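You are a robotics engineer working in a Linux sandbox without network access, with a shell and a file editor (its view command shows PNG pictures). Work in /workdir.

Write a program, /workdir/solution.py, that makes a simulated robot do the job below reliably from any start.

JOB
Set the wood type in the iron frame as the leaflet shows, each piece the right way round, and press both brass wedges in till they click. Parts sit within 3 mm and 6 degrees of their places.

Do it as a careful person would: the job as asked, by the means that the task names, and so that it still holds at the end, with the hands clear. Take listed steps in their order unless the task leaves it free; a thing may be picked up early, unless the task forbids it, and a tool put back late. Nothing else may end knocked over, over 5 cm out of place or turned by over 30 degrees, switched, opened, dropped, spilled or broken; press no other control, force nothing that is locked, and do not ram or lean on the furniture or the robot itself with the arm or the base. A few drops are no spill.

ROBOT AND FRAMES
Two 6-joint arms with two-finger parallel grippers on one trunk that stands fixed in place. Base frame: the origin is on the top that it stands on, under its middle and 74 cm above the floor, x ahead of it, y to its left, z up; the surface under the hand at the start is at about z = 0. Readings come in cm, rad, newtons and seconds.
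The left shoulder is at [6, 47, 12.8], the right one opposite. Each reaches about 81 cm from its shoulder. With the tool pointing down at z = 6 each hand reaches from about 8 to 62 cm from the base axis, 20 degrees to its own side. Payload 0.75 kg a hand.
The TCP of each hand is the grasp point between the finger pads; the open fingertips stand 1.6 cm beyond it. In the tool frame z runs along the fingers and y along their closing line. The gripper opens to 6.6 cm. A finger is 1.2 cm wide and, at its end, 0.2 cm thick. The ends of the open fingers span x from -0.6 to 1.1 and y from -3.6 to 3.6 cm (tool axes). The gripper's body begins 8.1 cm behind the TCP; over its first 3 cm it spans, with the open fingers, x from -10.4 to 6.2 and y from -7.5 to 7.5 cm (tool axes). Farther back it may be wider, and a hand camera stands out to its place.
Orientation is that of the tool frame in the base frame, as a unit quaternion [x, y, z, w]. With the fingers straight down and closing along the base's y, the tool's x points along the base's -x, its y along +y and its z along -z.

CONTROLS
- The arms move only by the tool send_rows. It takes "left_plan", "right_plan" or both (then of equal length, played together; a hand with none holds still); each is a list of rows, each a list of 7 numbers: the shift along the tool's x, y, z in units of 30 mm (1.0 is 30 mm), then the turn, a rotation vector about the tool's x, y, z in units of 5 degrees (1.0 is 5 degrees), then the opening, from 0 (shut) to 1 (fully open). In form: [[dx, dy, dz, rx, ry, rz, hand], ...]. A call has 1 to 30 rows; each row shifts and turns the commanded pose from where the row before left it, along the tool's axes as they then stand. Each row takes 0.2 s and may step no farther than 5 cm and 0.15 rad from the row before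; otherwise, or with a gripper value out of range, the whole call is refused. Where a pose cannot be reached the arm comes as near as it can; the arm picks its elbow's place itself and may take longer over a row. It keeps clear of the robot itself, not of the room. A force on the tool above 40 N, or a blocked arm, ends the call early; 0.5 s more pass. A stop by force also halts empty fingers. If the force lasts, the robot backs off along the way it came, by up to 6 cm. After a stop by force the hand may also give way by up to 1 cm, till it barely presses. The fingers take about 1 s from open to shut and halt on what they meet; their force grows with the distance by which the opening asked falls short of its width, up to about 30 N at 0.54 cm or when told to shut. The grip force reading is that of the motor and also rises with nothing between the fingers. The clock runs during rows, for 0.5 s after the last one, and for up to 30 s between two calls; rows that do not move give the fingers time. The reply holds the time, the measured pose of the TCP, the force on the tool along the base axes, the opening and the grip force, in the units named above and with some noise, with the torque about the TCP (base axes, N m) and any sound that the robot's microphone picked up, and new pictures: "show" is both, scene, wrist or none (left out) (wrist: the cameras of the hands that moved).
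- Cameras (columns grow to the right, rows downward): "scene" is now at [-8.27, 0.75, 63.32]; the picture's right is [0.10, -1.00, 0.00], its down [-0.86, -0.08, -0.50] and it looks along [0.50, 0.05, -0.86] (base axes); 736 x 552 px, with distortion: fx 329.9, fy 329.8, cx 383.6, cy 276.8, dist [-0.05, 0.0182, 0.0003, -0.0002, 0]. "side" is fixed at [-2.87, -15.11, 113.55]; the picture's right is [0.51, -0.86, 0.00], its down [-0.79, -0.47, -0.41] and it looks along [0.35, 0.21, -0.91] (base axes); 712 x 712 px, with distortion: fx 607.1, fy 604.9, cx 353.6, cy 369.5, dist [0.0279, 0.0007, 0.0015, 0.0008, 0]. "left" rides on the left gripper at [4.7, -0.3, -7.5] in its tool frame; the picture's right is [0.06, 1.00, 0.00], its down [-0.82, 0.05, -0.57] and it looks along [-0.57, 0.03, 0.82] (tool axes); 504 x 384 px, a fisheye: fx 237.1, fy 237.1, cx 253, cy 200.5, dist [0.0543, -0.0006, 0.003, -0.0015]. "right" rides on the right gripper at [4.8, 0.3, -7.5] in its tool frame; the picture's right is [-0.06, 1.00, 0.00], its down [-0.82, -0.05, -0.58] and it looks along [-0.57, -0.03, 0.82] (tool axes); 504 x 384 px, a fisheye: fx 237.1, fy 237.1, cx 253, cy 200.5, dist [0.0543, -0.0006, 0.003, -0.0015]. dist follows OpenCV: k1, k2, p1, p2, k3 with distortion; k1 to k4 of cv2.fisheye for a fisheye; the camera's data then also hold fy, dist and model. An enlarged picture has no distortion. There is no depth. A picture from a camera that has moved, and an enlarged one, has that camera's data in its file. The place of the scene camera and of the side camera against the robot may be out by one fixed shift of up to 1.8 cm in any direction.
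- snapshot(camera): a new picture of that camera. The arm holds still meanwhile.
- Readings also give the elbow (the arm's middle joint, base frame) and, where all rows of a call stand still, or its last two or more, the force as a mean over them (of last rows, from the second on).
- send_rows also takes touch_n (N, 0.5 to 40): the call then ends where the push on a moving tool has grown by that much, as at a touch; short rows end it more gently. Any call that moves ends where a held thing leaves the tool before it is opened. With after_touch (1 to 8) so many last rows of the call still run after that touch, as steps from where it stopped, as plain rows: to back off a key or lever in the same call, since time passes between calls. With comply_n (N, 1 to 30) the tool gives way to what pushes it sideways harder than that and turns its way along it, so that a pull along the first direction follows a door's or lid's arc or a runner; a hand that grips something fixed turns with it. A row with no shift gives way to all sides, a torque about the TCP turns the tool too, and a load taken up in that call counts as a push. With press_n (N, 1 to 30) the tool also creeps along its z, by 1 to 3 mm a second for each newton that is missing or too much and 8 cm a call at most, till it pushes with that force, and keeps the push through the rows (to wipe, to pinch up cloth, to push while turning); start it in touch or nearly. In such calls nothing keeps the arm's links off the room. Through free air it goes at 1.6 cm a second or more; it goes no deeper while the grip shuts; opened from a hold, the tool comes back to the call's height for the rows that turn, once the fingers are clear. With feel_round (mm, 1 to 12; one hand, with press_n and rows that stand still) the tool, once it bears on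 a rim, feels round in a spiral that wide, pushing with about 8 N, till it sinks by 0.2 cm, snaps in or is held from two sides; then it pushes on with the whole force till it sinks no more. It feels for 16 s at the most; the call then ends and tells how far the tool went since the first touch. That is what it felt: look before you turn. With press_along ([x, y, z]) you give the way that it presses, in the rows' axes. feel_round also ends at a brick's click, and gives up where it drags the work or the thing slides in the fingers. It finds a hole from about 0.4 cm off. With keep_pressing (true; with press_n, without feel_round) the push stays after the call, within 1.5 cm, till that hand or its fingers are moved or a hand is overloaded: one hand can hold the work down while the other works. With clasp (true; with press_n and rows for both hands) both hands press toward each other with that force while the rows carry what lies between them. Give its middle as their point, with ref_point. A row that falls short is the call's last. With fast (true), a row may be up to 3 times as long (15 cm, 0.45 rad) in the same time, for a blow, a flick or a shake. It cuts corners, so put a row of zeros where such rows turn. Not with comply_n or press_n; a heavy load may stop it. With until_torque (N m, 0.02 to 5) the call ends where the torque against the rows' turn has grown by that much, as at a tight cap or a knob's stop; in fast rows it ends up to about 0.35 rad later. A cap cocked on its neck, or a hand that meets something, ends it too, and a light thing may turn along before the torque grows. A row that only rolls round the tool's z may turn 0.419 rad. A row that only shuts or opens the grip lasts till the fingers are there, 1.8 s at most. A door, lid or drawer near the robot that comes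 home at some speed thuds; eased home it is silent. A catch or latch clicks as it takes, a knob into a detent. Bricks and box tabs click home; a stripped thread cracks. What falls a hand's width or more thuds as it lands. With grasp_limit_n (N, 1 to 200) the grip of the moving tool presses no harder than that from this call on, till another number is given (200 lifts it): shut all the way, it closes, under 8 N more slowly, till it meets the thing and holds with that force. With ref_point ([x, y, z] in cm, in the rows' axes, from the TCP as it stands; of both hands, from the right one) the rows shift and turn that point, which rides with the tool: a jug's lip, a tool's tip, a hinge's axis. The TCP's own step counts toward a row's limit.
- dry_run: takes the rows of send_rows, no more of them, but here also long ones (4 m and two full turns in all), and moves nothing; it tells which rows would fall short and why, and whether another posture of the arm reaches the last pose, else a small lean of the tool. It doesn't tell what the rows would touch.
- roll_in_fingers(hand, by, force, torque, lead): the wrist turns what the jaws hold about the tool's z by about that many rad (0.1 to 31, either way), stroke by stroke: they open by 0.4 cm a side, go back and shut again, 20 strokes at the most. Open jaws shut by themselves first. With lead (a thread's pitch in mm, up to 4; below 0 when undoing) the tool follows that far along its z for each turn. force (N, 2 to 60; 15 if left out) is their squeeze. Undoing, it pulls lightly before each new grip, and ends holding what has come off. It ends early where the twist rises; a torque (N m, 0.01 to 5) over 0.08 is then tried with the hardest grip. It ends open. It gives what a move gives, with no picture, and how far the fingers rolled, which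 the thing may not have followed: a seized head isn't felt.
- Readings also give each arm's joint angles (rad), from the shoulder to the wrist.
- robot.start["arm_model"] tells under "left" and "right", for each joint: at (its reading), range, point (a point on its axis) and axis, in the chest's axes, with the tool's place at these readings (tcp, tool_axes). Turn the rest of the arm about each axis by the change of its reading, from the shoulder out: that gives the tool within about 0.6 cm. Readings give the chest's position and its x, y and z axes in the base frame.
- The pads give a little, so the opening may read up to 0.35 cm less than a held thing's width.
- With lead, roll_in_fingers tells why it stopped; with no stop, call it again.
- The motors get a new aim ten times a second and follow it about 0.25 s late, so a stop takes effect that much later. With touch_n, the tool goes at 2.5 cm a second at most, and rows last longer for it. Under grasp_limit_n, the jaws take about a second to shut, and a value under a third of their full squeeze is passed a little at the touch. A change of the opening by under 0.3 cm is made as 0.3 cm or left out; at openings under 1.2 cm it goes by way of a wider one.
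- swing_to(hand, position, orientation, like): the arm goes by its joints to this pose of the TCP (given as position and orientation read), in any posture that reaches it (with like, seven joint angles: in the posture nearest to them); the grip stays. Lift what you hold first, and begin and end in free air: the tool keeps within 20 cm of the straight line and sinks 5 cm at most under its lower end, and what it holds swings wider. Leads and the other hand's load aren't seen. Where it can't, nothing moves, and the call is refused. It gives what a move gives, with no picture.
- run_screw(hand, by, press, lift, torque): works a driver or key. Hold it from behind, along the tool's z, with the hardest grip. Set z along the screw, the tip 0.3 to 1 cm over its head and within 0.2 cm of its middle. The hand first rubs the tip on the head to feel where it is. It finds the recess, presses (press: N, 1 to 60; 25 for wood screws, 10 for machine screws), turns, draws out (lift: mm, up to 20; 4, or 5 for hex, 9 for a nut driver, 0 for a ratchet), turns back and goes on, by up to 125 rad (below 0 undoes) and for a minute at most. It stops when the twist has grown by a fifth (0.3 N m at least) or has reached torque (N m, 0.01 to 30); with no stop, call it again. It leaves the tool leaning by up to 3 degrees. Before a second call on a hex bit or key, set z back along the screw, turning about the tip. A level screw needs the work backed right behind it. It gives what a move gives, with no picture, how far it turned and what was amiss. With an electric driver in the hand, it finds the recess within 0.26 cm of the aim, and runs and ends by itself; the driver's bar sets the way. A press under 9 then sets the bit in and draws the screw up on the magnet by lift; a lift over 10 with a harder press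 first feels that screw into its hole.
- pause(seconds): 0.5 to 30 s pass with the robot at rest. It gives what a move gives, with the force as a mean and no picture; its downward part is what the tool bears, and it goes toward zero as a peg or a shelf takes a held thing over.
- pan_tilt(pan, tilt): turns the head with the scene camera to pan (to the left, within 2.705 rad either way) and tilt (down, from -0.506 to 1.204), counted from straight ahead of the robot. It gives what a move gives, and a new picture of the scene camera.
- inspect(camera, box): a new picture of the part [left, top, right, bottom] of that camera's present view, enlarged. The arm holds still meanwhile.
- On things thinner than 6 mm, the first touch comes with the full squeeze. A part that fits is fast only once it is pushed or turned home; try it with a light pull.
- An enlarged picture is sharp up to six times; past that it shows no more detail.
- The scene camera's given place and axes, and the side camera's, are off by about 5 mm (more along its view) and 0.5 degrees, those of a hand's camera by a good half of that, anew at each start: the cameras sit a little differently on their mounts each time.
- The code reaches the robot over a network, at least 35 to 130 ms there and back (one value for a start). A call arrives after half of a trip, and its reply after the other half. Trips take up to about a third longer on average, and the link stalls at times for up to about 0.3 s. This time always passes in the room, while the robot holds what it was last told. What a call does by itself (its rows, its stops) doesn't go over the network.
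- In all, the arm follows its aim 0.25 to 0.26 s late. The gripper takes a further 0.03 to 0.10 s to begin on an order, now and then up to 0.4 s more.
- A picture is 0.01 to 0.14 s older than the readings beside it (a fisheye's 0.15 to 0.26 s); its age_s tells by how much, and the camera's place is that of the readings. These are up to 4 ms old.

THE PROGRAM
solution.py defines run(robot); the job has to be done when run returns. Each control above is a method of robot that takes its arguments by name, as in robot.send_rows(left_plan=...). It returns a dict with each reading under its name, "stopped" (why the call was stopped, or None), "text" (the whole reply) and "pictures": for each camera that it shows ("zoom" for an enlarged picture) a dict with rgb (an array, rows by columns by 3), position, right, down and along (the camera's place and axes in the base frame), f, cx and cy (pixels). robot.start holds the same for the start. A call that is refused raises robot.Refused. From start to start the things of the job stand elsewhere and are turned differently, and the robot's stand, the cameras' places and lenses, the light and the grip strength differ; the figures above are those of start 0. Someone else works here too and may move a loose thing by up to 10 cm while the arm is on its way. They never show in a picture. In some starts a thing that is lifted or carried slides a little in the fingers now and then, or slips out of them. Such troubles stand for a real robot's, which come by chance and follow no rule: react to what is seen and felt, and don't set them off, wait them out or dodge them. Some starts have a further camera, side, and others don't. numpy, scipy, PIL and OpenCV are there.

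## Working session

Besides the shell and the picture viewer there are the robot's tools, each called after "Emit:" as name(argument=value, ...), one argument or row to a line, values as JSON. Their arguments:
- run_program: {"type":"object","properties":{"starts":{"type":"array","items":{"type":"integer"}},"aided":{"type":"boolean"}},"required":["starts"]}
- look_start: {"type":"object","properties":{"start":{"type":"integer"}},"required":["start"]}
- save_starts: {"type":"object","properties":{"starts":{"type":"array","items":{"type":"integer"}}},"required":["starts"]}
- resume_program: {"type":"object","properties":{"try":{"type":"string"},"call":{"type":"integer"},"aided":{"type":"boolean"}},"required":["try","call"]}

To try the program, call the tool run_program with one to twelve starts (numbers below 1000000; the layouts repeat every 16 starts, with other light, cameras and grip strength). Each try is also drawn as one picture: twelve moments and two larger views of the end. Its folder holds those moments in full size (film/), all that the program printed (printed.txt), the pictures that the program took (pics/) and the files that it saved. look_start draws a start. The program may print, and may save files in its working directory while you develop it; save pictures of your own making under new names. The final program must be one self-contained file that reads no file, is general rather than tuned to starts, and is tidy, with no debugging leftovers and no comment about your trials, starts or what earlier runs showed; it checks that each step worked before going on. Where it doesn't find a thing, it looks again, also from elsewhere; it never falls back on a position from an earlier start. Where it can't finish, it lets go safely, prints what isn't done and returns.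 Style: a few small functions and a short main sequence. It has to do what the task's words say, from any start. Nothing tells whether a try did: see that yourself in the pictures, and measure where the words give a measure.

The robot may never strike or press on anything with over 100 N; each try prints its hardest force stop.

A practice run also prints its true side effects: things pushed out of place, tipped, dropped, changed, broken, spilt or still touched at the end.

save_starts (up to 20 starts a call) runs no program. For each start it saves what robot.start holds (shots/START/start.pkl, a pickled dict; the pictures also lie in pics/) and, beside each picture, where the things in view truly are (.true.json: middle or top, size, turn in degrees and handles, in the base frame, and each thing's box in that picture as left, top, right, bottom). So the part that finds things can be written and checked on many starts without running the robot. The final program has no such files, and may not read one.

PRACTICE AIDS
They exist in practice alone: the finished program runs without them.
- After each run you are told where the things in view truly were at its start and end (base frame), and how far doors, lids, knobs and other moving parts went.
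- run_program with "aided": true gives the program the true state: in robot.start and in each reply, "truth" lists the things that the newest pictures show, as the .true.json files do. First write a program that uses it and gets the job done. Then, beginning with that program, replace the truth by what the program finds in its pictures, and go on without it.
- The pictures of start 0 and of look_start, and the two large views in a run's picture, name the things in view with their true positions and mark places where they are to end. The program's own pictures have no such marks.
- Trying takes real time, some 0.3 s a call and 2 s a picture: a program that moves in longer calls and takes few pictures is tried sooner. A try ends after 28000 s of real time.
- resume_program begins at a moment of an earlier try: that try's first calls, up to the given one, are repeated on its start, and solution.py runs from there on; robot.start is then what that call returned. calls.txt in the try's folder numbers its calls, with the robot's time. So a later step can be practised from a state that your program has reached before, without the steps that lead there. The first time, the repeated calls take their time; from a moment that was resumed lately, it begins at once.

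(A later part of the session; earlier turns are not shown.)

```bash
cd /workdir; wc -l solution.py src/*; grep -v match runs/009_start0/trace.txt | cut -c1-200
```

```text
  1467 solution.py
    14 src/0_head.py
   115 src/a_geometry.py
   170 src/b_vision.py
   132 src/c_things.py
   188 src/d_arm.py
   144 src/e_finding.py
   153 src/f_bench.py
   179 src/g_planning.py
   323 src/h_actions.py
  2885 total
[6 18] scene 0.00 0.82
[7 19] scene 0.00 0.83
[22 24] scene 0.60 0.76
[24 26] scene -0.60 0.77
[27 29] route left 0 28
[29 35] fingers left 0.91 [-0.14 -0.02  0.44  0.   -0.   -0.  ]
[30 35] frame left 0.89 468 [-0.56 -0.54 -0.45 -1.84  2.59  2.46]
[30 35] route left 0 30
[32 42] frame left 0.98 444 [ 0.34  0.15  0.18  0.2  -0.67  0.23]
[32 42] route left 0 31
[35 50] frame left 0.89 395 [ 0.31 -0.03  0.09  0.17 -0.19 -0.19]
[35 50] route left 0 50
[38 61] frame left 0.83 277 [-0.09 -0.07  0.01  0.15 -0.03  0.03]
[38 61] route left 0 42
[41 71] frame left 0.88 450 [-0.06 -0.01 -0.   -0.09  0.16 -0.  ]
[41 71] route left 0 24
[43 77] frame left 0.94 397 [-0.    0.09  0.06  0.53 -0.07  0.02]
[43 77] route left 0 24
[45 82] frame left 0.95 493 [ 0.04  0.04 -0.    0.06  0.24  0.17]
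[45 82] route left 0 50
[48 94] frame left 0.95 414 [-0.01 -0.04  0.06 -0.53  0.08  0.02]
[48 94] errors [-0.31  0.24  0.22 -0.28 -3.08  2.37] [ 0.16  1.51 -0.03] [ 0.13 -0.03 -0.03]
[49 95] route left 0 31
[51 103] route right 0 28
[53 109] fingers right 0.93 [ 0.25  0.21 -0.07  0.    0.   -0.  ]
[54 109] frame right 0.70 464 [ 0.83 -1.25 -0.08  1.56  0.16  2.5 ]
[54 109] route right 0 28
[56 116] frame right 0.63 392 [ 0.38  0.31  0.18  1.68  0.76 -0.02]
[56 116] route right 0 32
[59 124] frame right 0.88 466 [-0.51 -0.24 -0.03 -0.47  0.22  0.14]
[59 124] route right 0 64
[63 139] frame right 0.99 301 [-0.04  0.12 -0.06 -0.07 -0.23 -0.04]
[63 139] route right 0 26
[65 145] frame right 0.90 448 [-0.05  0.    0.05 -0.35 -0.17 -0.02]
[65 145] route right 0 24
[67 150] frame right 0.80 372 [-0.04 -0.12  0.    0.2   0.14  0.01]
[67 150] route right 0 50
[70 162] frame right 0.67 327 [-0.   -0.04  0.04 -0.3  -0.16  0.12]
[70 162] errors [-0.53 -0.2   0.1   0.51  1.07  2.55] [0.79 1.26 0.19] [0.04 0.14 0.5 ]
[70 162] MOVE diamond strip right final 1.58 2.85 11.00 11.00
[70 162] route right 0 26
[72 168] piece diamond strip 0.68 571 [ 25.87 -11.05   1.07] [ 0.22  0.09 -0.08]
[73 171] settle right [ 0.05  0.04 -0.07] [ 0.    3.76 -3.28  0.65  1.23 -3.56]
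[74 171] piece diamond strip 0.69 519 [ 25.83 -11.12   1.03] [-0.05 -0.06 -0.04]
[75 172] settle right [0.09 0.   0.03] [ 0.   -0.91 -0.34 -3.21 -1.62  2.74]
[76 174] gripped diamond strip 1.08 1.25 [ 0.08 -0.02  0.05  0.07  0.2  -0.09]
[77 176] route right 0 31
[80 184] held diamond strip 0.65 420 [-0.21  0.01 -0.01 -0.09 -0.02  0.28]
[81 186] settle right [-0.01 -0.08 -0.34] [ 0.    6.74 -2.08 -0.25  3.05 -3.27]
[82 187] settle right [-0.17 -0.07 -0.33] [0.   3.36 0.   0.   0.   0.  ]
[83 188] settle right [0.11 0.09 0.23] [ 0.    0.79 -7.32  2.69  0.    0.  ]
[84 188] settle right [ 0.   -0.12 -0.34] [ 0.    0.    8.57  0.    0.   -4.7 ]
[86 189] held diamond strip 0.62 402 [-0.14  0.04  0.12 -0.05 -0.32  0.37]
[86 189] frame right 0.84 179 [-0.15  0.01  0.22  0.28  0.58 -0.1 ]
[87 191] settle right [-0.07  0.1  -0.17] [ 0.    6.44 -6.67 -2.23  2.11  3.15]
[88 192] settle right [-0.03  0.04 -0.16] [0.   1.04 3.35 2.14 0.   0.  ]
[89 192] settle right [0.06 0.11 0.55] [  0.     0.   -14.64   0.     9.78   0.06]
[90 193] settle right [0.06 0.09 0.08] [ 0.    0.    4.64  0.   -9.79  0.  ]
[91 194] settle right [ 0.12 -0.13 -0.28] [ 0.    5.16 -2.16  0.    1.86 -2.57]
[92 195] settle right [-0.11 -0.07 -0.29] [ 0.    4.09  0.   -1.88  0.    0.  ]
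[93 196] settle right [-0.13  0.04  0.09] [0.   2.21 0.   0.   9.62 0.  ]
[94 197] settle right [0.14 0.14 0.09] [ 0.    2.68 -7.59 -1.87 -2.47  0.  ]
[96 199] touch [ 0.25 -0.42  1.42] aim [ 0.28 -0.4   1.33] [11.6 17.2 -0.4]
[97 202] touch [ 0.24 -0.33  0.83] aim [ 0.25 -0.4   0.73] [ -9.  -13.4  -1.8]
[98 204] touch [-0.17 -0.31  0.65] aim [ 0.  -0.4  0.3] [ -9.4 -13.8  -0.7]
[99 204] touch [-0.05 -0.36  0.38] aim [ 0.   -0.4   0.04] [ 8.2 12.6  0.4]
[100 206] touch [-0.26 -0.13  0.32] aim [0.   0.14 0.04] [-10.7 -14.5  -2.2]
[101 206] held diamond strip 0.63 410 [ 0.15 -0.04 -0.09 -0.06  2.22 -0.3 ]
[101 206] seated [ 0.41  0.17  0.43  0.09 -2.67  0.86]
[104 209] piece diamond strip 0.48 475 [40.55  6.56  3.2 ] [ 0.04 -0.07 -0.49]
[104 209] in frame diamond strip [  -0.41   -0.17    0.43    0.66   -0.68 -178.2 ]
```

```bash
cd /workdir; ls; wc -l src/*.py dev/*.py
```

```text
dev
pics
runs
shots
solution.py
src
start0
    14 src/0_head.py
   115 src/a_geometry.py
   170 src/b_vision.py
   132 src/c_things.py
   188 src/d_arm.py
   144 src/e_finding.py
   153 src/f_bench.py
   179 src/g_planning.py
   323 src/h_actions.py
    39 dev/arm1.py
    46 dev/arm2.py
    11 dev/build.py
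    22 dev/bundle.py
    42 dev/col.py
    19 dev/data.py
    25 dev/fing1.py
    39 dev/fing2.py
    18 dev/geo1.py
    38 dev/geo2.py
    18 dev/geo3.py
    16 dev/geo4.py
    53 dev/geo5.py
    14 dev/lay.py
    13 dev/lib.py
    86 dev/probe_base.py
    21 dev/t_find.py
    35 dev/t_plan.py
    34 dev/t_survey.py
    31 dev/tail_base.py
    15 dev/tail_p1.py
    27 dev/util.py
  2080 total
```

```bash
cd /workdir; cat src/0_head.py src/a_geometry.py src/b_vision.py
```

```text
import math
from collections import namedtuple
from functools import lru_cache
from itertools import combinations, islice, product

import cv2
import numpy as np
from scipy.optimize import least_squares
from scipy.spatial import ConvexHull
from scipy.spatial.transform import Rotation

TABLE, STONE, IRON, WOOD, DARK_WOOD, BLUE_INK, RED_INK, BRASS, UNKNOWN = range(9)
COLOURS = np.array([(105, 135, 148), (190, 185, 178), (58, 58, 60), (175, 135, 85), (100, 66, 46),
                    (52, 50, 75), (190, 52, 55), (150, 110, 25), (45, 45, 45)], float)
# ---------------------------------------------------------------- poses and solids

def rot(axis, angle):
    c, s = math.cos(angle), math.sin(angle)
    if axis == 'x':
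        return np.array([[1, 0, 0], [0, c, -s], [0, s, c]])
    if axis == 'y':
        return np.array([[c, 0, s], [0, 1, 0], [-s, 0, c]])
    return np.array([[c, -s, 0], [s, c, 0], [0, 0, 1]])


def pose(position=(0, 0, 0), turn=np.eye(3)):
    T = np.eye(4)
    T[:3, :3], T[:3, 3] = turn, position
    return T


def flat(x, y, z, yaw=0.0):
    return pose((x, y, z), rot('z', yaw))


def raised(T, height):
    return pose((0, 0, height)) @ T


def inv(T):
    return pose(-T[:3, :3].T @ T[:3, 3], T[:3, :3].T)


def apply(T, points):
    return np.asarray(points, float) @ T[:3, :3].T + T[:3, 3]


def twist(v):
    """The pose of a shift (cm) and a rotation vector (rad)."""
    return pose(v[:3], Rotation.from_rotvec(v[3:]).as_matrix())


def untwist(T):
    return np.r_[T[:3, 3], Rotation.from_matrix(T[:3, :3]).as_rotvec()]


def yaw_of(T):
    return np.arctan2(T[1, 0], T[0, 0])


def wrap(angle, period=2 * np.pi):
    return (angle + period / 2) % period - period / 2


def unit(v):
    return v / np.maximum(np.linalg.norm(v, axis=-1, keepdims=True), 1e-9)


class Solid:
    """A convex solid of one material: its corners, face planes and edges."""

    def __init__(self, corners, material):
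        self.corners, self.material = np.array(corners, float), material
        planes = np.unique(ConvexHull(self.corners).equations.round(6), axis=0)
        self.normals, self.offsets = planes[:, :3], planes[:, 3]
        on = np.abs(self.corners @ self.normals.T + self.offsets) < 1e-4
        self.edges = [(self.corners[i], self.corners[j]) for i, j in combinations(range(len(on)), 2)
                      if (on[i] & on[j]).sum() >= 2]

    def hit(self, origin, rays):
        """How far each ray goes till it enters (inf if it misses), and through which face."""
        speed = rays @ self.normals.T
        t = -(self.normals @ origin + self.offsets) / np.where(np.abs(speed) < 1e-12, 1e-12, speed)
        entries = np.where(speed < 0, t, -np.inf)
        enter, leave = entries.max(1), np.where(speed >= 0, t, np.inf).min(1)
        return np.where((enter < leave) & (enter > 0), enter, np.inf), entries.argmax(1)


def prism(outline, z0, z1, material):
    return Solid([(x, y, z) for z in (z0, z1) for x, y in outline], material)


def oblong(x0, x1, y0, y1):
    return [(x0, y0), (x1, y0), (x1, y1), (x0, y1)]


def box(x0, x1, y0, y1, z0, z1, material):
    return prism(oblong(x0, x1, y0, y1), z0, z1, material)


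class Shape:
    """A rigid thing made of convex solids, with points spread along their edges."""

    def __init__(self, solids, spacing=0.25):
        self.solids = solids
        self.corners = np.vstack([s.corners for s in solids])
        points, tangents = [], []
        for a, b in (edge for s in solids for edge in s.edges):
            n = int(round(np.linalg.norm(b - a) / spacing))
            points += [a + (b - a) * (i + 0.5) / n for i in range(n)]
            tangents += [unit(b - a)] * n
        self.points, self.tangents = np.array(points), np.array(tangents)
        self.middle = (self.corners.min(0) + self.corners.max(0)) / 2
        self.radius = np.linalg.norm(self.corners - self.middle, axis=1).max()


def cast(bodies, rays):
    """For unit rays from the origin: depth, material and face normal of the first (shape, pose) hit."""
    depth, material, normal = np.full(len(rays), np.inf), np.full(len(rays), TABLE), np.zeros((len(rays), 3))
    for shape, T in bodies:
        middle = apply(T, shape.middle)
        near = np.flatnonzero(middle @ middle - (rays @ middle) ** 2 <= shape.radius ** 2)
        origin, local = inv(T)[:3, 3], rays[near] @ T[:3, :3]
        for solid in shape.solids if len(near) else ():
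            t, face = solid.hit(origin, local)
            first = t < depth[near]
            k = near[first]
            depth[k], material[k], normal[k] = t[first], solid.material, solid.normals[face[first]] @ T[:3, :3].T
    return depth, material, normal
# ---------------------------------------------------------------- pictures and edge fits

FISHEYE_RIM = 1.15


def tone(rgb):
    """Colours on a scale on which a colour cast or a shadow only adds a constant."""
    return np.log(np.asarray(rgb, np.float32) + 12)


class View:
    """A picture with its lens; `pose` is the camera's place as the robot reports it."""

    def __init__(self, picture):
        self.rgb = picture['rgb']
        self.tones = cv2.GaussianBlur(tone(self.rgb), (0, 0), 0.7)
        axes = np.column_stack([picture['right'], picture['down'], picture['along']])
        self.pose = pose(picture['position'], Rotation.from_matrix(axes).as_matrix())
        self.focal = np.array([picture['f'], picture.get('fy', picture['f'])])
        self.centre = np.array([picture['cx'], picture['cy']])
        self.fisheye = picture.get('model') == 'fisheye'
        self.dist = np.array(picture.get('dist', np.zeros(5)), float)
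        self.size = np.array(self.rgb.shape[1::-1])

    def project(self, points):
        """Pixels of points given in the camera's axes."""
        xy, z, k = points[..., :2], points[..., 2:], self.dist
        if self.fisheye:
            a = np.minimum(np.arctan2(np.linalg.norm(xy, axis=-1, keepdims=True), z), 1.7)
            xy = unit(xy) * a * np.polyval([k[3], k[2], k[1], k[0], 1], a * a)
        else:
            xy = xy / np.maximum(z, 1e-3)
            r2 = (xy * xy).sum(-1, keepdims=True)
            p = np.array([k[3], k[2]])
            xy = xy * (np.polyval([k[4], k[1], k[0], 1], np.minimum(r2, 4)) + 2 * (xy @ p)[..., None]) + r2 * p
        return xy * self.focal + self.centre

    def rays(self, pixels):
        """Unit rays, in the camera's axes, through pixels."""
        K = np.array([[self.focal[0], 0, self.centre[0]], [0, self.focal[1], self.centre[1]], [0, 0, 1]])
        undistort = cv2.fisheye.undistortPoints if self.fisheye else cv2.undistortPoints
        xy = undistort(np.array(pixels, float).reshape(-1, 1, 2), K, self.dist).reshape(-1, 2)
        return unit(np.c_[xy, np.ones(len(xy))])

    def shows(self, pixels, margin=3):
        inside = ((pixels > margin) & (pixels < self.size - 1 - margin)).all(-1)
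        if self.fisheye:
            inside &= np.linalg.norm((pixels - self.centre) / self.focal, axis=-1) < FISHEYE_RIM
        return inside

    def box_round(self, points, smallest):
        """A part of the picture, of its own proportions, that holds points given in the camera's axes."""
        pixels = self.project(points)
        half = self.size * np.clip((np.ptp(pixels, axis=0) / self.size).max(), smallest, 1) / 2
        middle = np.clip((pixels.min(0) + pixels.max(0)) / 2, half, self.size - half)
        return [int(edge) for edge in np.r_[middle - half, middle + half]]

    def sample(self, pixels, image=None):
        """The tones at a 2-d array of pixels."""
        pixels = np.clip(pixels, -1e4, 1e4).astype(np.float32)
        return cv2.remap(self.tones if image is None else image, pixels[..., 0], pixels[..., 1],
                         cv2.INTER_LINEAR, borderMode=cv2.BORDER_REPLICATE)


class Edges:
    """The edge points of a shape at pose T (camera axes) that a view should show, with the colour step at each."""

    def __init__(self, view, shape, T, others=(), gap=2.0, creases=False):
        bodies = [(shape, T), *others]
        points = apply(T, shape.points)
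        pixels = view.project(points)
        along = view.project(points + 0.01 * shape.tangents @ T[:3, :3].T) - pixels
        keep = np.flatnonzero(view.shows(pixels) & (points[:, 2] > 0.5))
        distance = np.linalg.norm(points[keep], axis=1)
        keep = keep[cast(bodies, unit(points[keep]))[0] > distance - 0.02]
        rays = unit(points[keep])
        across = unit(np.cross(rays, shape.tangents[keep] @ T[:3, :3].T)) * gap / view.focal[0]
        normals = unit(along[keep] @ np.array([[0, 1], [-1, 0]]))
        normals *= np.sign(((view.project(rays + across) - pixels[keep]) * normals).sum(1))[:, None]
        (_, before, face0), (_, after, face1) = cast(bodies, unit(rays - across)), cast(bodies, unit(rays + across))
        crease = (before == after) & ((face0 * face1).sum(1) < 0.97) & (before != TABLE) & creases
        good = ((before != after) | crease) & (before != UNKNOWN) & (after != UNKNOWN)
        step = tone(COLOURS)[after] - tone(COLOURS)[before]
        step = np.where(crease[:, None], 1.0, step - 0.5 * step.mean(1, keepdims=True))
        self.index = keep[good]
        self.view, self.points, self.pixels = view, shape.points[keep[good]], pixels[keep[good]]
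        self.normals, self.steps, self.creases = normals[good], unit(step[good]), crease[good]

    def slopes(self, reach, pixels=None):
        """The slope of the expected colour step at each whole pixel along each point's normal."""
        pixels = self.pixels if pixels is None else pixels
        line = pixels[:, None] + np.arange(-reach - 1, reach + 2)[:, None] * self.normals[:, None]
        side = (self.normals @ np.array([[0, 1], [-1, 0]]))[:, None]
        tones = sum(self.view.sample(line + k * side) for k in (-1.2, 0, 1.2)) / 3
        slope = np.einsum('nkc,nc->nk', tones[:, 2:] - tones[:, :-2], self.steps) / 2
        return np.where(self.creases[:, None], np.abs(slope), slope)

    def find(self, reach):
        """The offset of the likeliest edge within reach of each point, and how much to trust it."""
        slope = self.slopes(reach + 4)
        soft = np.maximum(slope[:, :-6] + slope[:, 6:], 0) / 2  # a shadow's edge slopes as much beside its middle
        slope = slope[:, 3:-3]
        left, mid, right = slope[:, :-2], slope[:, 1:-1], slope[:, 2:]
        offsets = np.arange(-reach, reach + 1)
        merit = np.where((mid >= left) & (mid > right), mid - soft[:, 1:-1], 0) / (1 + (offsets / reach) ** 2)
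        n, k = np.arange(len(merit)), merit.argmax(1)
        bend = np.minimum(left[n, k] - 2 * mid[n, k] + right[n, k], -1e-9)
        fraction = np.clip(0.5 * (left[n, k] - right[n, k]) / bend, -0.5, 0.5)
        return offsets[k] + fraction, np.clip((merit[n, k] - 0.012) / 0.04, 0, 1)

    def scores(self, poses, blur):
        """For each pose of the shape, how well the blurred picture slopes across its edges."""
        image = cv2.GaussianBlur(self.view.tones, (0, 0), blur)
        pick = slice(None, None, 1 + len(self.points) // 250)
        pixels = self.view.project(np.einsum('kij,nj->kni', poses[:, :3, :3], self.points[pick]) + poses[:, None, :3, 3])
        half = self.normals[pick] * blur
        step = self.view.sample(pixels + half, image) - self.view.sample(pixels - half, image)
        step = np.clip(np.einsum('knc,nc->kn', step, self.steps[pick]), -0.1, 0.35)
        return (step * self.view.shows(pixels)).mean(1)


class Fit:
    """A shape's pose in the camera's axes, refined from T on its edges.

    `spread` is how far the pose may be off T (cm and rad, in the shape's axes); `share` is the part of the
    edge points that were found where the pose puts them, and `merit` counts the creases as well."""

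    def __init__(self, view, shape, T, spread, others=(), reaches=(10, 6, 4, 2, 2)):
        prior, start = np.diag(1 / np.asarray(spread, float) ** 2), T
        self.share, self.count, self.merit, self.information = 0.0, 0, 0.0, np.zeros((6, 6))
        for reach in reaches:
            edges = Edges(view, shape, T, others, creases=reach <= 4)
            if len(edges.points) < 12:
                self.share, self.count, self.merit = 0.0, 0, 0.0
                break
            offsets, trust = edges.find(reach)
            trust = trust * np.where(edges.creases, 0.4, 1.0)
            J = np.column_stack([((view.project(apply(T @ twist(d), edges.points)) - edges.pixels)
                                  * edges.normals).sum(1) for d in np.eye(6) * 1e-4]) / 1e-4
            so_far, step = untwist(inv(start) @ T), np.zeros(6)
            for scale in np.geomspace(reach, max(0.7, reach / 5), 8):
                weights = trust / (1 + ((J @ step - offsets) / scale) ** 2) ** 2
                self.information = J.T @ (J * weights[:, None])
                step = np.linalg.solve(self.information + prior, J.T @ (weights * offsets) - prior @ so_far)
            T = T @ twist(step)
            found = (np.abs(J @ step - offsets) < 1.0) & (trust > 0.2)
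            self.count = int(found[~edges.creases].sum())
            self.share, self.merit = self.count / max(1, (~edges.creases).sum()), found.mean()
        self.pose = T


def search(view, shape, T, angle, spread, others=(), tries=3):
    """Fit a shape when the camera may point up to `angle` (rad) off."""
    edges = Edges(view, shape, T, others)
    if len(edges.points) < 12:
        return Fit(view, shape, T, spread, others, reaches=())
    blur = max(2.0, angle * view.focal[0] / 12)
    grid = np.linspace(-angle, angle, 17)
    turns = np.array(list(product(grid, grid, np.linspace(-angle, angle, 5) * 0.5)))
    poses = np.tile(np.eye(4), (len(turns), 1, 1))
    poses[:, :3, :3] = Rotation.from_rotvec(turns).as_matrix()
    poses = poses @ T
    scores, fits = edges.scores(poses, blur), []
    for _ in range(tries):
        best = scores.argmax()
        fits.append(Fit(view, shape, poses[best], spread, others, reaches=(int(4 * blur), 8, 6, 4, 2, 2)))
        if fits[-1].share > 0.75:
            break
        scores[np.abs(turns - turns[best]).max(1) < angle / 3] = -1
    return max(fits, key=lambda fit: fit.count)
```

```bash
cd /workdir; cat src/c_things.py src/d_arm.py
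```

```text
# ---------------------------------------------------------------- the frame, the pieces and the hand

# Frame axes: x to the right, y away from the robot, z up from the stone; the origin is the opening's middle.
HALF_X, HALF_Y, WALL, STONE_TOP, NOTCH = 10.77, 5.265, 1.33, 1.95, 1.03
NEAR_NOTCH, RIGHT_NOTCH = (-2.58, 2.58), (-1.95, 1.56)
BODY, TYPE_HEIGHT = 2.04, 2.3


def frame_shape():
    left, right, near, far = -HALF_X - 1.56, HALF_X + 2.2, -HALF_Y - 2.2, HALF_Y + 1.58
    iron = [(left, right, HALF_Y, far), (left, -HALF_X, near, far),
            (left, right, near, -HALF_Y - NOTCH), (HALF_X + NOTCH, right, near, far),
            (left, NEAR_NOTCH[0], near, -HALF_Y), (NEAR_NOTCH[1], right, near, -HALF_Y),
            (HALF_X, right, near, RIGHT_NOTCH[0]), (HALF_X, right, RIGHT_NOTCH[1], far)]
    stone = box(left - 2.39, right + 1.72, near - 1.78, far + 1.78, -STONE_TOP, 0, STONE)
    return Shape([stone] + [box(*bar, 0, WALL, IRON) for bar in iron], 0.37)


def glyph_outlines():
    """The faces of the type as convex outlines, seen from above with their heads towards +y."""
    def mirrored(outline, sx, sy):
        return [(sx * x, sy * y) for x, y in outline]

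    def polar(radius, degrees):
        return radius * np.sin(np.radians(degrees)), radius * np.cos(np.radians(degrees))

    outer = [(-1, .73), (-.8, 1.42), (-.47, 1.73), (0, 1.85), (.47, 1.73), (.82, 1.4), (1, .8), (.82, .22),
             (.57, -.06), (.13, -.27)]
    inner = [(-.5, .57), (-.33, 1.07), (-.19, 1.2), (0, 1.25), (.2, 1.19), (.35, 1.02), (.41, .78), (.3, .5),
             (.17, .41), (-.13, .27)]
    bow = [outer[i:i + 2] + inner[i:i + 2] for i in range(9)]
    leg = [(-.33, 1.85), (.27, 1.85), (-.82, -1.85), (-1.35, -1.85), (-1.35, -1.55)]
    lobe = [(0, .4), (.1, .57), (.32, .7), (.6, .7), (.85, .55), (.95, .25), (.8, -.1), (0, -.93)]
    return {
        'star': [[(0, 0), polar(.53, a - 36), polar(1.16, a), polar(.53, a + 36)] for a in range(0, 360, 72)],
        'S': bow + [mirrored(part, -1, -1) for part in bow],
        'K': [oblong(.66, 1.25, -1.85, 1.85), [(-1.26, 1.85), (-.6, 1.85), (.66, .37), (.66, -.57), (-1.26, 1.75)],
              [(-.1, .33), (.32, -.19), (-.66, -1.85), (-1.26, -1.85), (-1.26, -1.72)]],
        'N': [oblong(-1.2, -.6, -1.85, 1.85), oblong(.6, 1.2, -1.85, 1.85),
              [(.6, 1.67), (.6, .48), (-.6, -1.67), (-.6, -.48)]],
        'A': [leg, mirrored(leg, -1, 1), oblong(-.7, .7, -1.17, -.58)],
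        'H': [oblong(-1.15, -.56, -1.85, 1.85), oblong(.56, 1.15, -1.85, 1.85), oblong(-.6, .6, -.3, .3)],
        'T': [oblong(-1.05, 1.05, 1.26, 1.85), oblong(-.3, .3, -1.85, 1.3)],
        'heart': [lobe, mirrored(lobe, -1, 1)],
        'diamonds': [[(x - .76, 0), (x, .5), (x + .76, 0), (x, -.5)] for x in np.arange(-6, 7) * 1.605]}


class Piece:
    """A loose part, with axes that start at its middle.

    `goal` is its place in the frame, `seat` where the hand lets go of it there, and `pose` where it now is."""

    def __init__(self, name, kind, solids, x, y, yaw=0.0, symmetric=True, short_by=(0, 0, 0)):
        self.name, self.kind, self.symmetric = name, kind, symmetric
        corners = np.vstack([solid.corners for solid in solids])
        self.size = np.ptp(corners, axis=0)
        self.shape = Shape([Solid(s.corners - (0, 0, self.size[2] / 2), s.material) for s in solids], 0.131)
        self.cover = Shape([Solid(list(product(*zip(-self.size / 2 - 0.1, self.size / 2 + 0.1))), UNKNOWN)], 1)
        self.hull = np.array(list(product(*(np.linspace(-a / 2, a / 2, 2 + int(a / 1.5)) for a in self.size))))
        self.goal = flat(x, y, self.size[2] / 2, yaw)
        self.seat = pose(short_by) @ self.goal
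        self.pose, self.placed = None, False


def type_solids(width, length, outlines, ink):
    body = box(-width / 2, width / 2, -length / 2, length / 2, 0, BODY, WOOD)
    return [body] + [prism(outline, BODY, TYPE_HEIGHT, ink) for outline in outlines]


def wedge_solids(length):
    section = [(side * y, z) for side in (-1, 1) for y, z in ((0.4, 0), (0.9, 0.92), (0.9, 2.2))]
    return [Solid([(x, y, z) for x in (-length / 2, length / 2) for y, z in section], BRASS)]


def leaflet_pieces():
    """All pieces, in the order and at the places that the leaflet gives."""
    glyphs, stick = glyph_outlines(), [box(-10.7, 10.7, -1.05, 1.05, 0, 1.35, DARK_WOOD)]
    pieces = [Piece('diamond strip', 'strip', type_solids(21.4, 1.25, glyphs['diamonds'], RED_INK), 0, 4.62),
              Piece('far stick', 'stick', stick, 0, 2.95, short_by=(0, -1.5, 0)),
              Piece('near stick', 'stick', stick, 0, -3.35, short_by=(0, -0.85, 0))]
    x = -HALF_X
    for name, width in dict(star=2.5, S=2.3, K=2.8, N=2.72, A=3.02, H=2.62, T=2.4, heart=2.22).items():
        solids = type_solids(width, 4.2, glyphs[name], BLUE_INK if len(name) == 1 else RED_INK)
        pieces.append(Piece(name + ' block', 'block', solids, x + 0.01 + width / 2, -0.2,
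                            symmetric=name in ('S', 'N', 'H'), short_by=(0, -0.42, 0)))
        x += 0.01 + width
    return pieces + [Piece('long wedge', 'wedge', wedge_solids(5.0), 0, -5.35, short_by=(0, 0, 0.6)),
                     Piece('short wedge', 'wedge', wedge_solids(3.4), 10.87, -0.2, np.pi / 2, short_by=(0, 0, 0.6))]


# The hand's axes are the tool's, moved to the middle between the fingertips.
TIP = pose((0.5, 0, 1.6))
FULL_WIDTH = 6.6
FINGERTIP = [(-0.5, 0.5, 0, 0.16, 0), (-1.625, 1.07, 0.3, 1.52, -3)]
FINGER_COVER = [[(-0.62, 0.62, -0.1, 0.3, 0.05), (-3.6, 2.1, 0.65, 4.0, -8)],
                [(-1, 2.2, 0.85, 4.4, -5), (-3.6, 2.6, 0.65, 9, -8.5)]]
HAND_BOXES = [(-4.3, 3.3, -7.5, 7.5, -14.6, -9.7), (-11.2, -4.3, -3, 3, -16.5, -9.7),
              (3.3, 5.8, -1.4, 1.4, -11, -8.3), (-4, 3, -3.5, 3.5, -24.5, -14.6)]


def finger_pair(sections, width, material):
    """Two solids through sections (x from, x to, out from, out to, z), where `out` counts from the pad."""
    return [Solid([(x, side * (width / 2 + y), z) for x0, x1, y0, y1, z in sections for x, y in oblong(x0, x1, y0, y1)],
                  material) for side in (-1, 1)]


def fingertips(width):
    shape = Shape(finger_pair(FINGERTIP, width, IRON), 0.073)
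    shown = shape.points[:, 2] > -2.7
    shape.points, shape.tangents = shape.points[shown], shape.tangents[shown]
    return shape


@lru_cache(maxsize=None)
def finger_cover(width):
    """All that the fingers may hide from the hand's camera."""
    return Shape([solid for sections in FINGER_COVER for solid in finger_pair(sections, width, UNKNOWN)], 5)


@lru_cache(maxsize=None)
def hand_points(width):
    """Points on the fingers and, second, on the rest of the hand, for checking clearances."""
    low, high = np.array(FINGERTIP)
    sections = [low + (high - low) * t for t in (0, 0.15, 0.3, 0.5, 0.75, 1, 1.5, 2, 2.6)]
    fingers = [(x, side * (width / 2 + y), z) for x0, x1, y0, y1, z in sections
               for x in np.linspace(x0, x1, 3) for y in (y0, y1) for side in (-1, 1)]
    body = [point for x0, x1, y0, y1, z0, z1 in HAND_BOXES
            for point in product(*(np.linspace(a, b, 2 + int((b - a) / 4)) for a, b in ((x0, x1), (y0, y1), (z0, z1))))]
    return np.array(fingers), np.array(body)


FRAME = frame_shape()
# ---------------------------------------------------------------- one arm

UPPER_ARM, FOREARM, HAND, BEND = math.hypot(5.955, 30), 30.0, 19.97, math.atan2(5.955, 30)
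LOWEST = np.array([-2.0, -1.7, 0.45, -2.0, 0.3, -2.95])
HIGHEST = np.array([2.0, 1.15, 2.9, 2.0, 2.12, 2.95])
SLACK = np.array([3.5, 1.5, 2.5, 3, 3, 4]) / 1000  # a joint sticks, and is left alone, within this of its aim
ERROR_SPREAD = np.r_[[0.05] * 6, [1.0] * 3, [0.015] * 3, [0.1] * 3, [0.004] * 3]
DOWN = np.diag([-1.0, 1, -1])


class Trouble(Exception):
    """A step did not work out; it may be tried again."""


class Arm:
    """An arm with soft joints. Poses are those of the hand's axes, as they truly stand in the room.

    `errors` holds the joints' offsets, the base's shift and the hand's, as learnt from views of the frame."""

    def __init__(self, robot, side):
        self.robot, self.side = robot, side
        self.shoulder = np.array([6, 47 if side == 'left' else -47, 12.8])
        self.sightings, self.bias = [], np.zeros((6, 2))
        self.set_errors(np.zeros(18))
        self.take(robot.start)
        self.given_mount = inv(self.read_pose) @ View(robot.start['pictures'][side]).pose
        self.mount = inv(TIP) @ self.given_mount
        self.opening, self.held, self.hold, self.parked = FULL_WIDTH, None, None, False
        self.command, self.aim, self.way, self.driven = None, self.joints, np.ones(6), np.zeros(6, bool)

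    def take(self, reply):
        turn = Rotation.from_quat(reply[self.side + '_orientation']).as_matrix()
        self.read_pose = pose(reply[self.side + '_position'], turn)
        self.joints = self.solve(self.read_pose)
        self.width, self.force = reply[self.side + '_width'], np.array(reply[self.side + '_force'])
        return reply

    def tool(self, q):
        """The TCP's pose as the motors would read it."""
        waist = rot('z', q[0])
        forearm = waist @ rot('y', q[1] + q[2])
        turn = forearm @ rot('z', q[3]) @ rot('y', q[4]) @ rot('z', q[5])
        return pose(self.elbow(q) + FOREARM * forearm[:, 2] + HAND * turn[:, 2], turn)

    def elbow(self, q):
        out, up = math.sin(q[1] + BEND), math.cos(q[1] + BEND)
        return self.shoulder + UPPER_ARM * np.array([out * math.cos(q[0]), out * math.sin(q[0]), up])

    def solve(self, T):
        """The joints, elbow up, that `tool` turns into T; stretched out where T is too far."""
        x, y, z = T[:3, 3] - HAND * T[:3, 2] - self.shoulder
        cosine = (x * x + y * y + z * z - UPPER_ARM ** 2 - FOREARM ** 2) / (2 * UPPER_ARM * FOREARM)
        bend = math.acos(min(1, max(-1, cosine)))
        lift = math.atan2(math.hypot(x, y), z) - math.atan2(FOREARM * math.sin(bend), UPPER_ARM + FOREARM * cosine)
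        M = (rot('z', math.atan2(y, x)) @ rot('y', lift + bend)).T @ T[:3, :3]
        return np.array([math.atan2(y, x), lift - BEND, bend + BEND, math.atan2(M[1, 2], M[0, 2]),
                         math.acos(min(1, max(-1, M[2, 2]))), math.atan2(M[2, 1], -M[2, 0])])

    def set_errors(self, errors):
        self.errors, self.base, self.tip = errors, twist(errors[6:12]), TIP @ twist(errors[12:])

    def hand(self, q):
        return self.base @ self.tool(q + self.errors[:6]) @ self.tip

    def joints_for(self, T):
        return self.solve(inv(self.base) @ T @ inv(self.tip)) - self.errors[:6]

    def reaches(self, q):
        return bool(((q > LOWEST) & (q < HIGHEST)).all())

    @property
    def pose(self):
        return self.hand(self.joints)

    def line(self, start, end, step):
        """Joints along a straight, eased move, at most `step` cm apart."""
        A, B = self.tool(start), self.tool(end)
        turned = np.abs(end - start)
        length = max(np.linalg.norm(B[:3, 3] - A[:3, 3]) / step, (turned[0] + turned[3:].sum()) / min(0.09, step / 15))
        path = []
        for t in (1 - np.cos(np.linspace(0, np.pi, 2 + int(1.6 * length))[1:])) / 2:
            T = A + (B - A) * t
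            T[:3, 2] = unit(T[:3, 2])
            path.append(np.r_[self.solve(T)[:5], start[5] + (end[5] - start[5]) * t])
        return path

    def lag(self, q):
        """How far each joint rests from its command after moving the way it last did."""
        forearm = math.sin(q[1] + q[2])
        load = (UPPER_ARM * math.sin(q[1] + BEND) + 18 * forearm) / 40
        sag = np.array([0, 2 + 17 * load, 10 * forearm, 0, 0, 0])
        friction = np.array([2.8, 3.5 + 12 * abs(load), 2 + 7.5 * abs(forearm), 3.7, 3.7, 3.7])
        return (sag - self.way * friction) / 1000 + self.bias[range(6), (self.way > 0).astype(int)]

    def steer(self, path):
        """Commands that make the joints follow a path; the wrist makes up for large joints that stay stuck."""
        stuck = (np.abs(np.array(path) - self.joints).max(0) < SLACK) & (np.arange(6) < 3)
        commands, command, at = [], self.command, self.joints
        self.driven = np.zeros(6, bool)
        for q in path:
            wanted, q = self.tool(q)[:3, 3], np.where(stuck, self.joints, q)
            got = self.tool(q)[:3, 3]
            J = np.column_stack([self.tool(q + d)[:3, 3] - got for d in 1e-4 * np.eye(6)[3:5]]) / 1e-4
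            q[3:5] += np.linalg.solve(J.T @ J + 10 * np.eye(2), J.T @ (wanted - got))
            moves = (np.abs(q - at) > SLACK) | (self.driven & ((q - at) * self.way > 0))
            self.way, at = np.where(moves, np.sign(q - at), self.way), np.where(moves, q, at)
            self.driven |= moves
            command = np.where(self.driven, at - self.lag(at), command)
            commands.append(command)
        self.expected = at
        return commands

    def follow(self, path, **options):
        """Send the rows for a path of joints, and return the last reply."""
        if self.command is None:
            self.anchor()
        commands = self.steer(path)
        poses = [self.tool(q) for q in [self.command] + commands]
        units = np.r_[[3.0] * 3, [np.radians(5)] * 3]
        rows = [[*(untwist(inv(A) @ B) / units), self.opening / FULL_WIDTH] for A, B in zip(poses, poses[1:])]
        self.command, self.aim, self.parked = commands[-1], path[-1], False
        for first in range(0, len(rows), 30):
            reply = self.send(rows[first:first + 30], **options)
        return reply

    def send(self, rows, **options):
        reply = self.take(self.robot.send_rows(**{self.side + '_plan': rows}, show='none', **options))
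        if reply['stopped']:
            self.command, self.aim = None, self.joints
            raise Trouble(f"the {self.side} arm was stopped: {reply['stopped']}")
        return reply

    def anchor(self):
        """Rows count from the commanded pose, so give the arm a command that is known."""
        self.command = self.joints - self.lag(self.joints)
        T = self.tool(self.command)
        self.take(self.robot.swing_to(hand=self.side, position=list(T[:3, 3]),
                                      orientation=list(Rotation.from_matrix(T[:3, :3]).as_quat())))

    def glide(self, *poses, step=0.6, **options):
        """Go straight through poses, whatever is touched on the way."""
        path = [self.aim]
        for q in map(self.joints_for, poses):
            q[5] = path[-1][5] + wrap(q[5] - path[-1][5])
            path += self.line(path[-1], q, step)
        return self.follow(path[1:], **options)

    def settle(self, tolerance=0.09):
        """In free air, correct till the hand is where it was sent."""
        for _ in range(4):
            missed = np.where(self.driven, self.joints - self.expected, 0)
            side = range(6), (self.way > 0).astype(int)
            self.bias[side] = np.clip(self.bias[side] + 0.6 * missed, -0.008, 0.008)
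            self.driven[:] = False
            trace('settle', self.side, self.miss(), missed * 1000)  #D
            if np.abs(self.miss()).max() < tolerance:
                break
            self.follow([self.aim])

    def miss(self):
        """How far the fingertips are from where they were sent."""
        return self.pose[:3, 3] - self.hand(self.aim)[:3, 3]

    def set_fingers(self, opening):
        self.opening = float(np.clip(opening, 0, FULL_WIDTH))
        return self.send([[0] * 6 + [self.opening / FULL_WIDTH]] * 3)

    def look(self, box=None):
        """A view from the hand, and the joints from which it was taken."""
        reply = self.robot.inspect(camera=self.side, box=box) if box else self.robot.snapshot(camera=self.side)
        view = View(reply['pictures']['zoom' if box else self.side])
        return view, self.solve(view.pose @ inv(self.given_mount))

    def learn(self, joints, fit, frame):
        """Add a sighting of the frame, and fit `errors` to all sightings."""
        X = inv(fit.pose) @ inv(self.mount)
        lever = np.kron(np.eye(2), X[:3, :3])
        lever[:3, 3:] = np.cross(X[:3, 3], X[:3, :3].T).T
        spread = np.linalg.inv(0.1 * fit.information + 1e-3 * np.eye(6))
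        spread += lever @ np.diag([0.05] * 3 + [0.003] * 3) ** 2 @ lever.T
        self.sightings.append((joints, inv(fit.pose) @ inv(self.mount), np.linalg.inv(np.linalg.cholesky(spread))))

        def misfit(errors):
            self.set_errors(errors)
            return np.concatenate([weights @ untwist(seen @ inv(self.hand(q)) @ frame)
                                   for q, seen, weights in self.sightings] + [errors / ERROR_SPREAD])

        self.set_errors(least_squares(misfit, self.errors, loss='soft_l1', f_scale=2, x_scale=ERROR_SPREAD, max_nfev=8).x)
```

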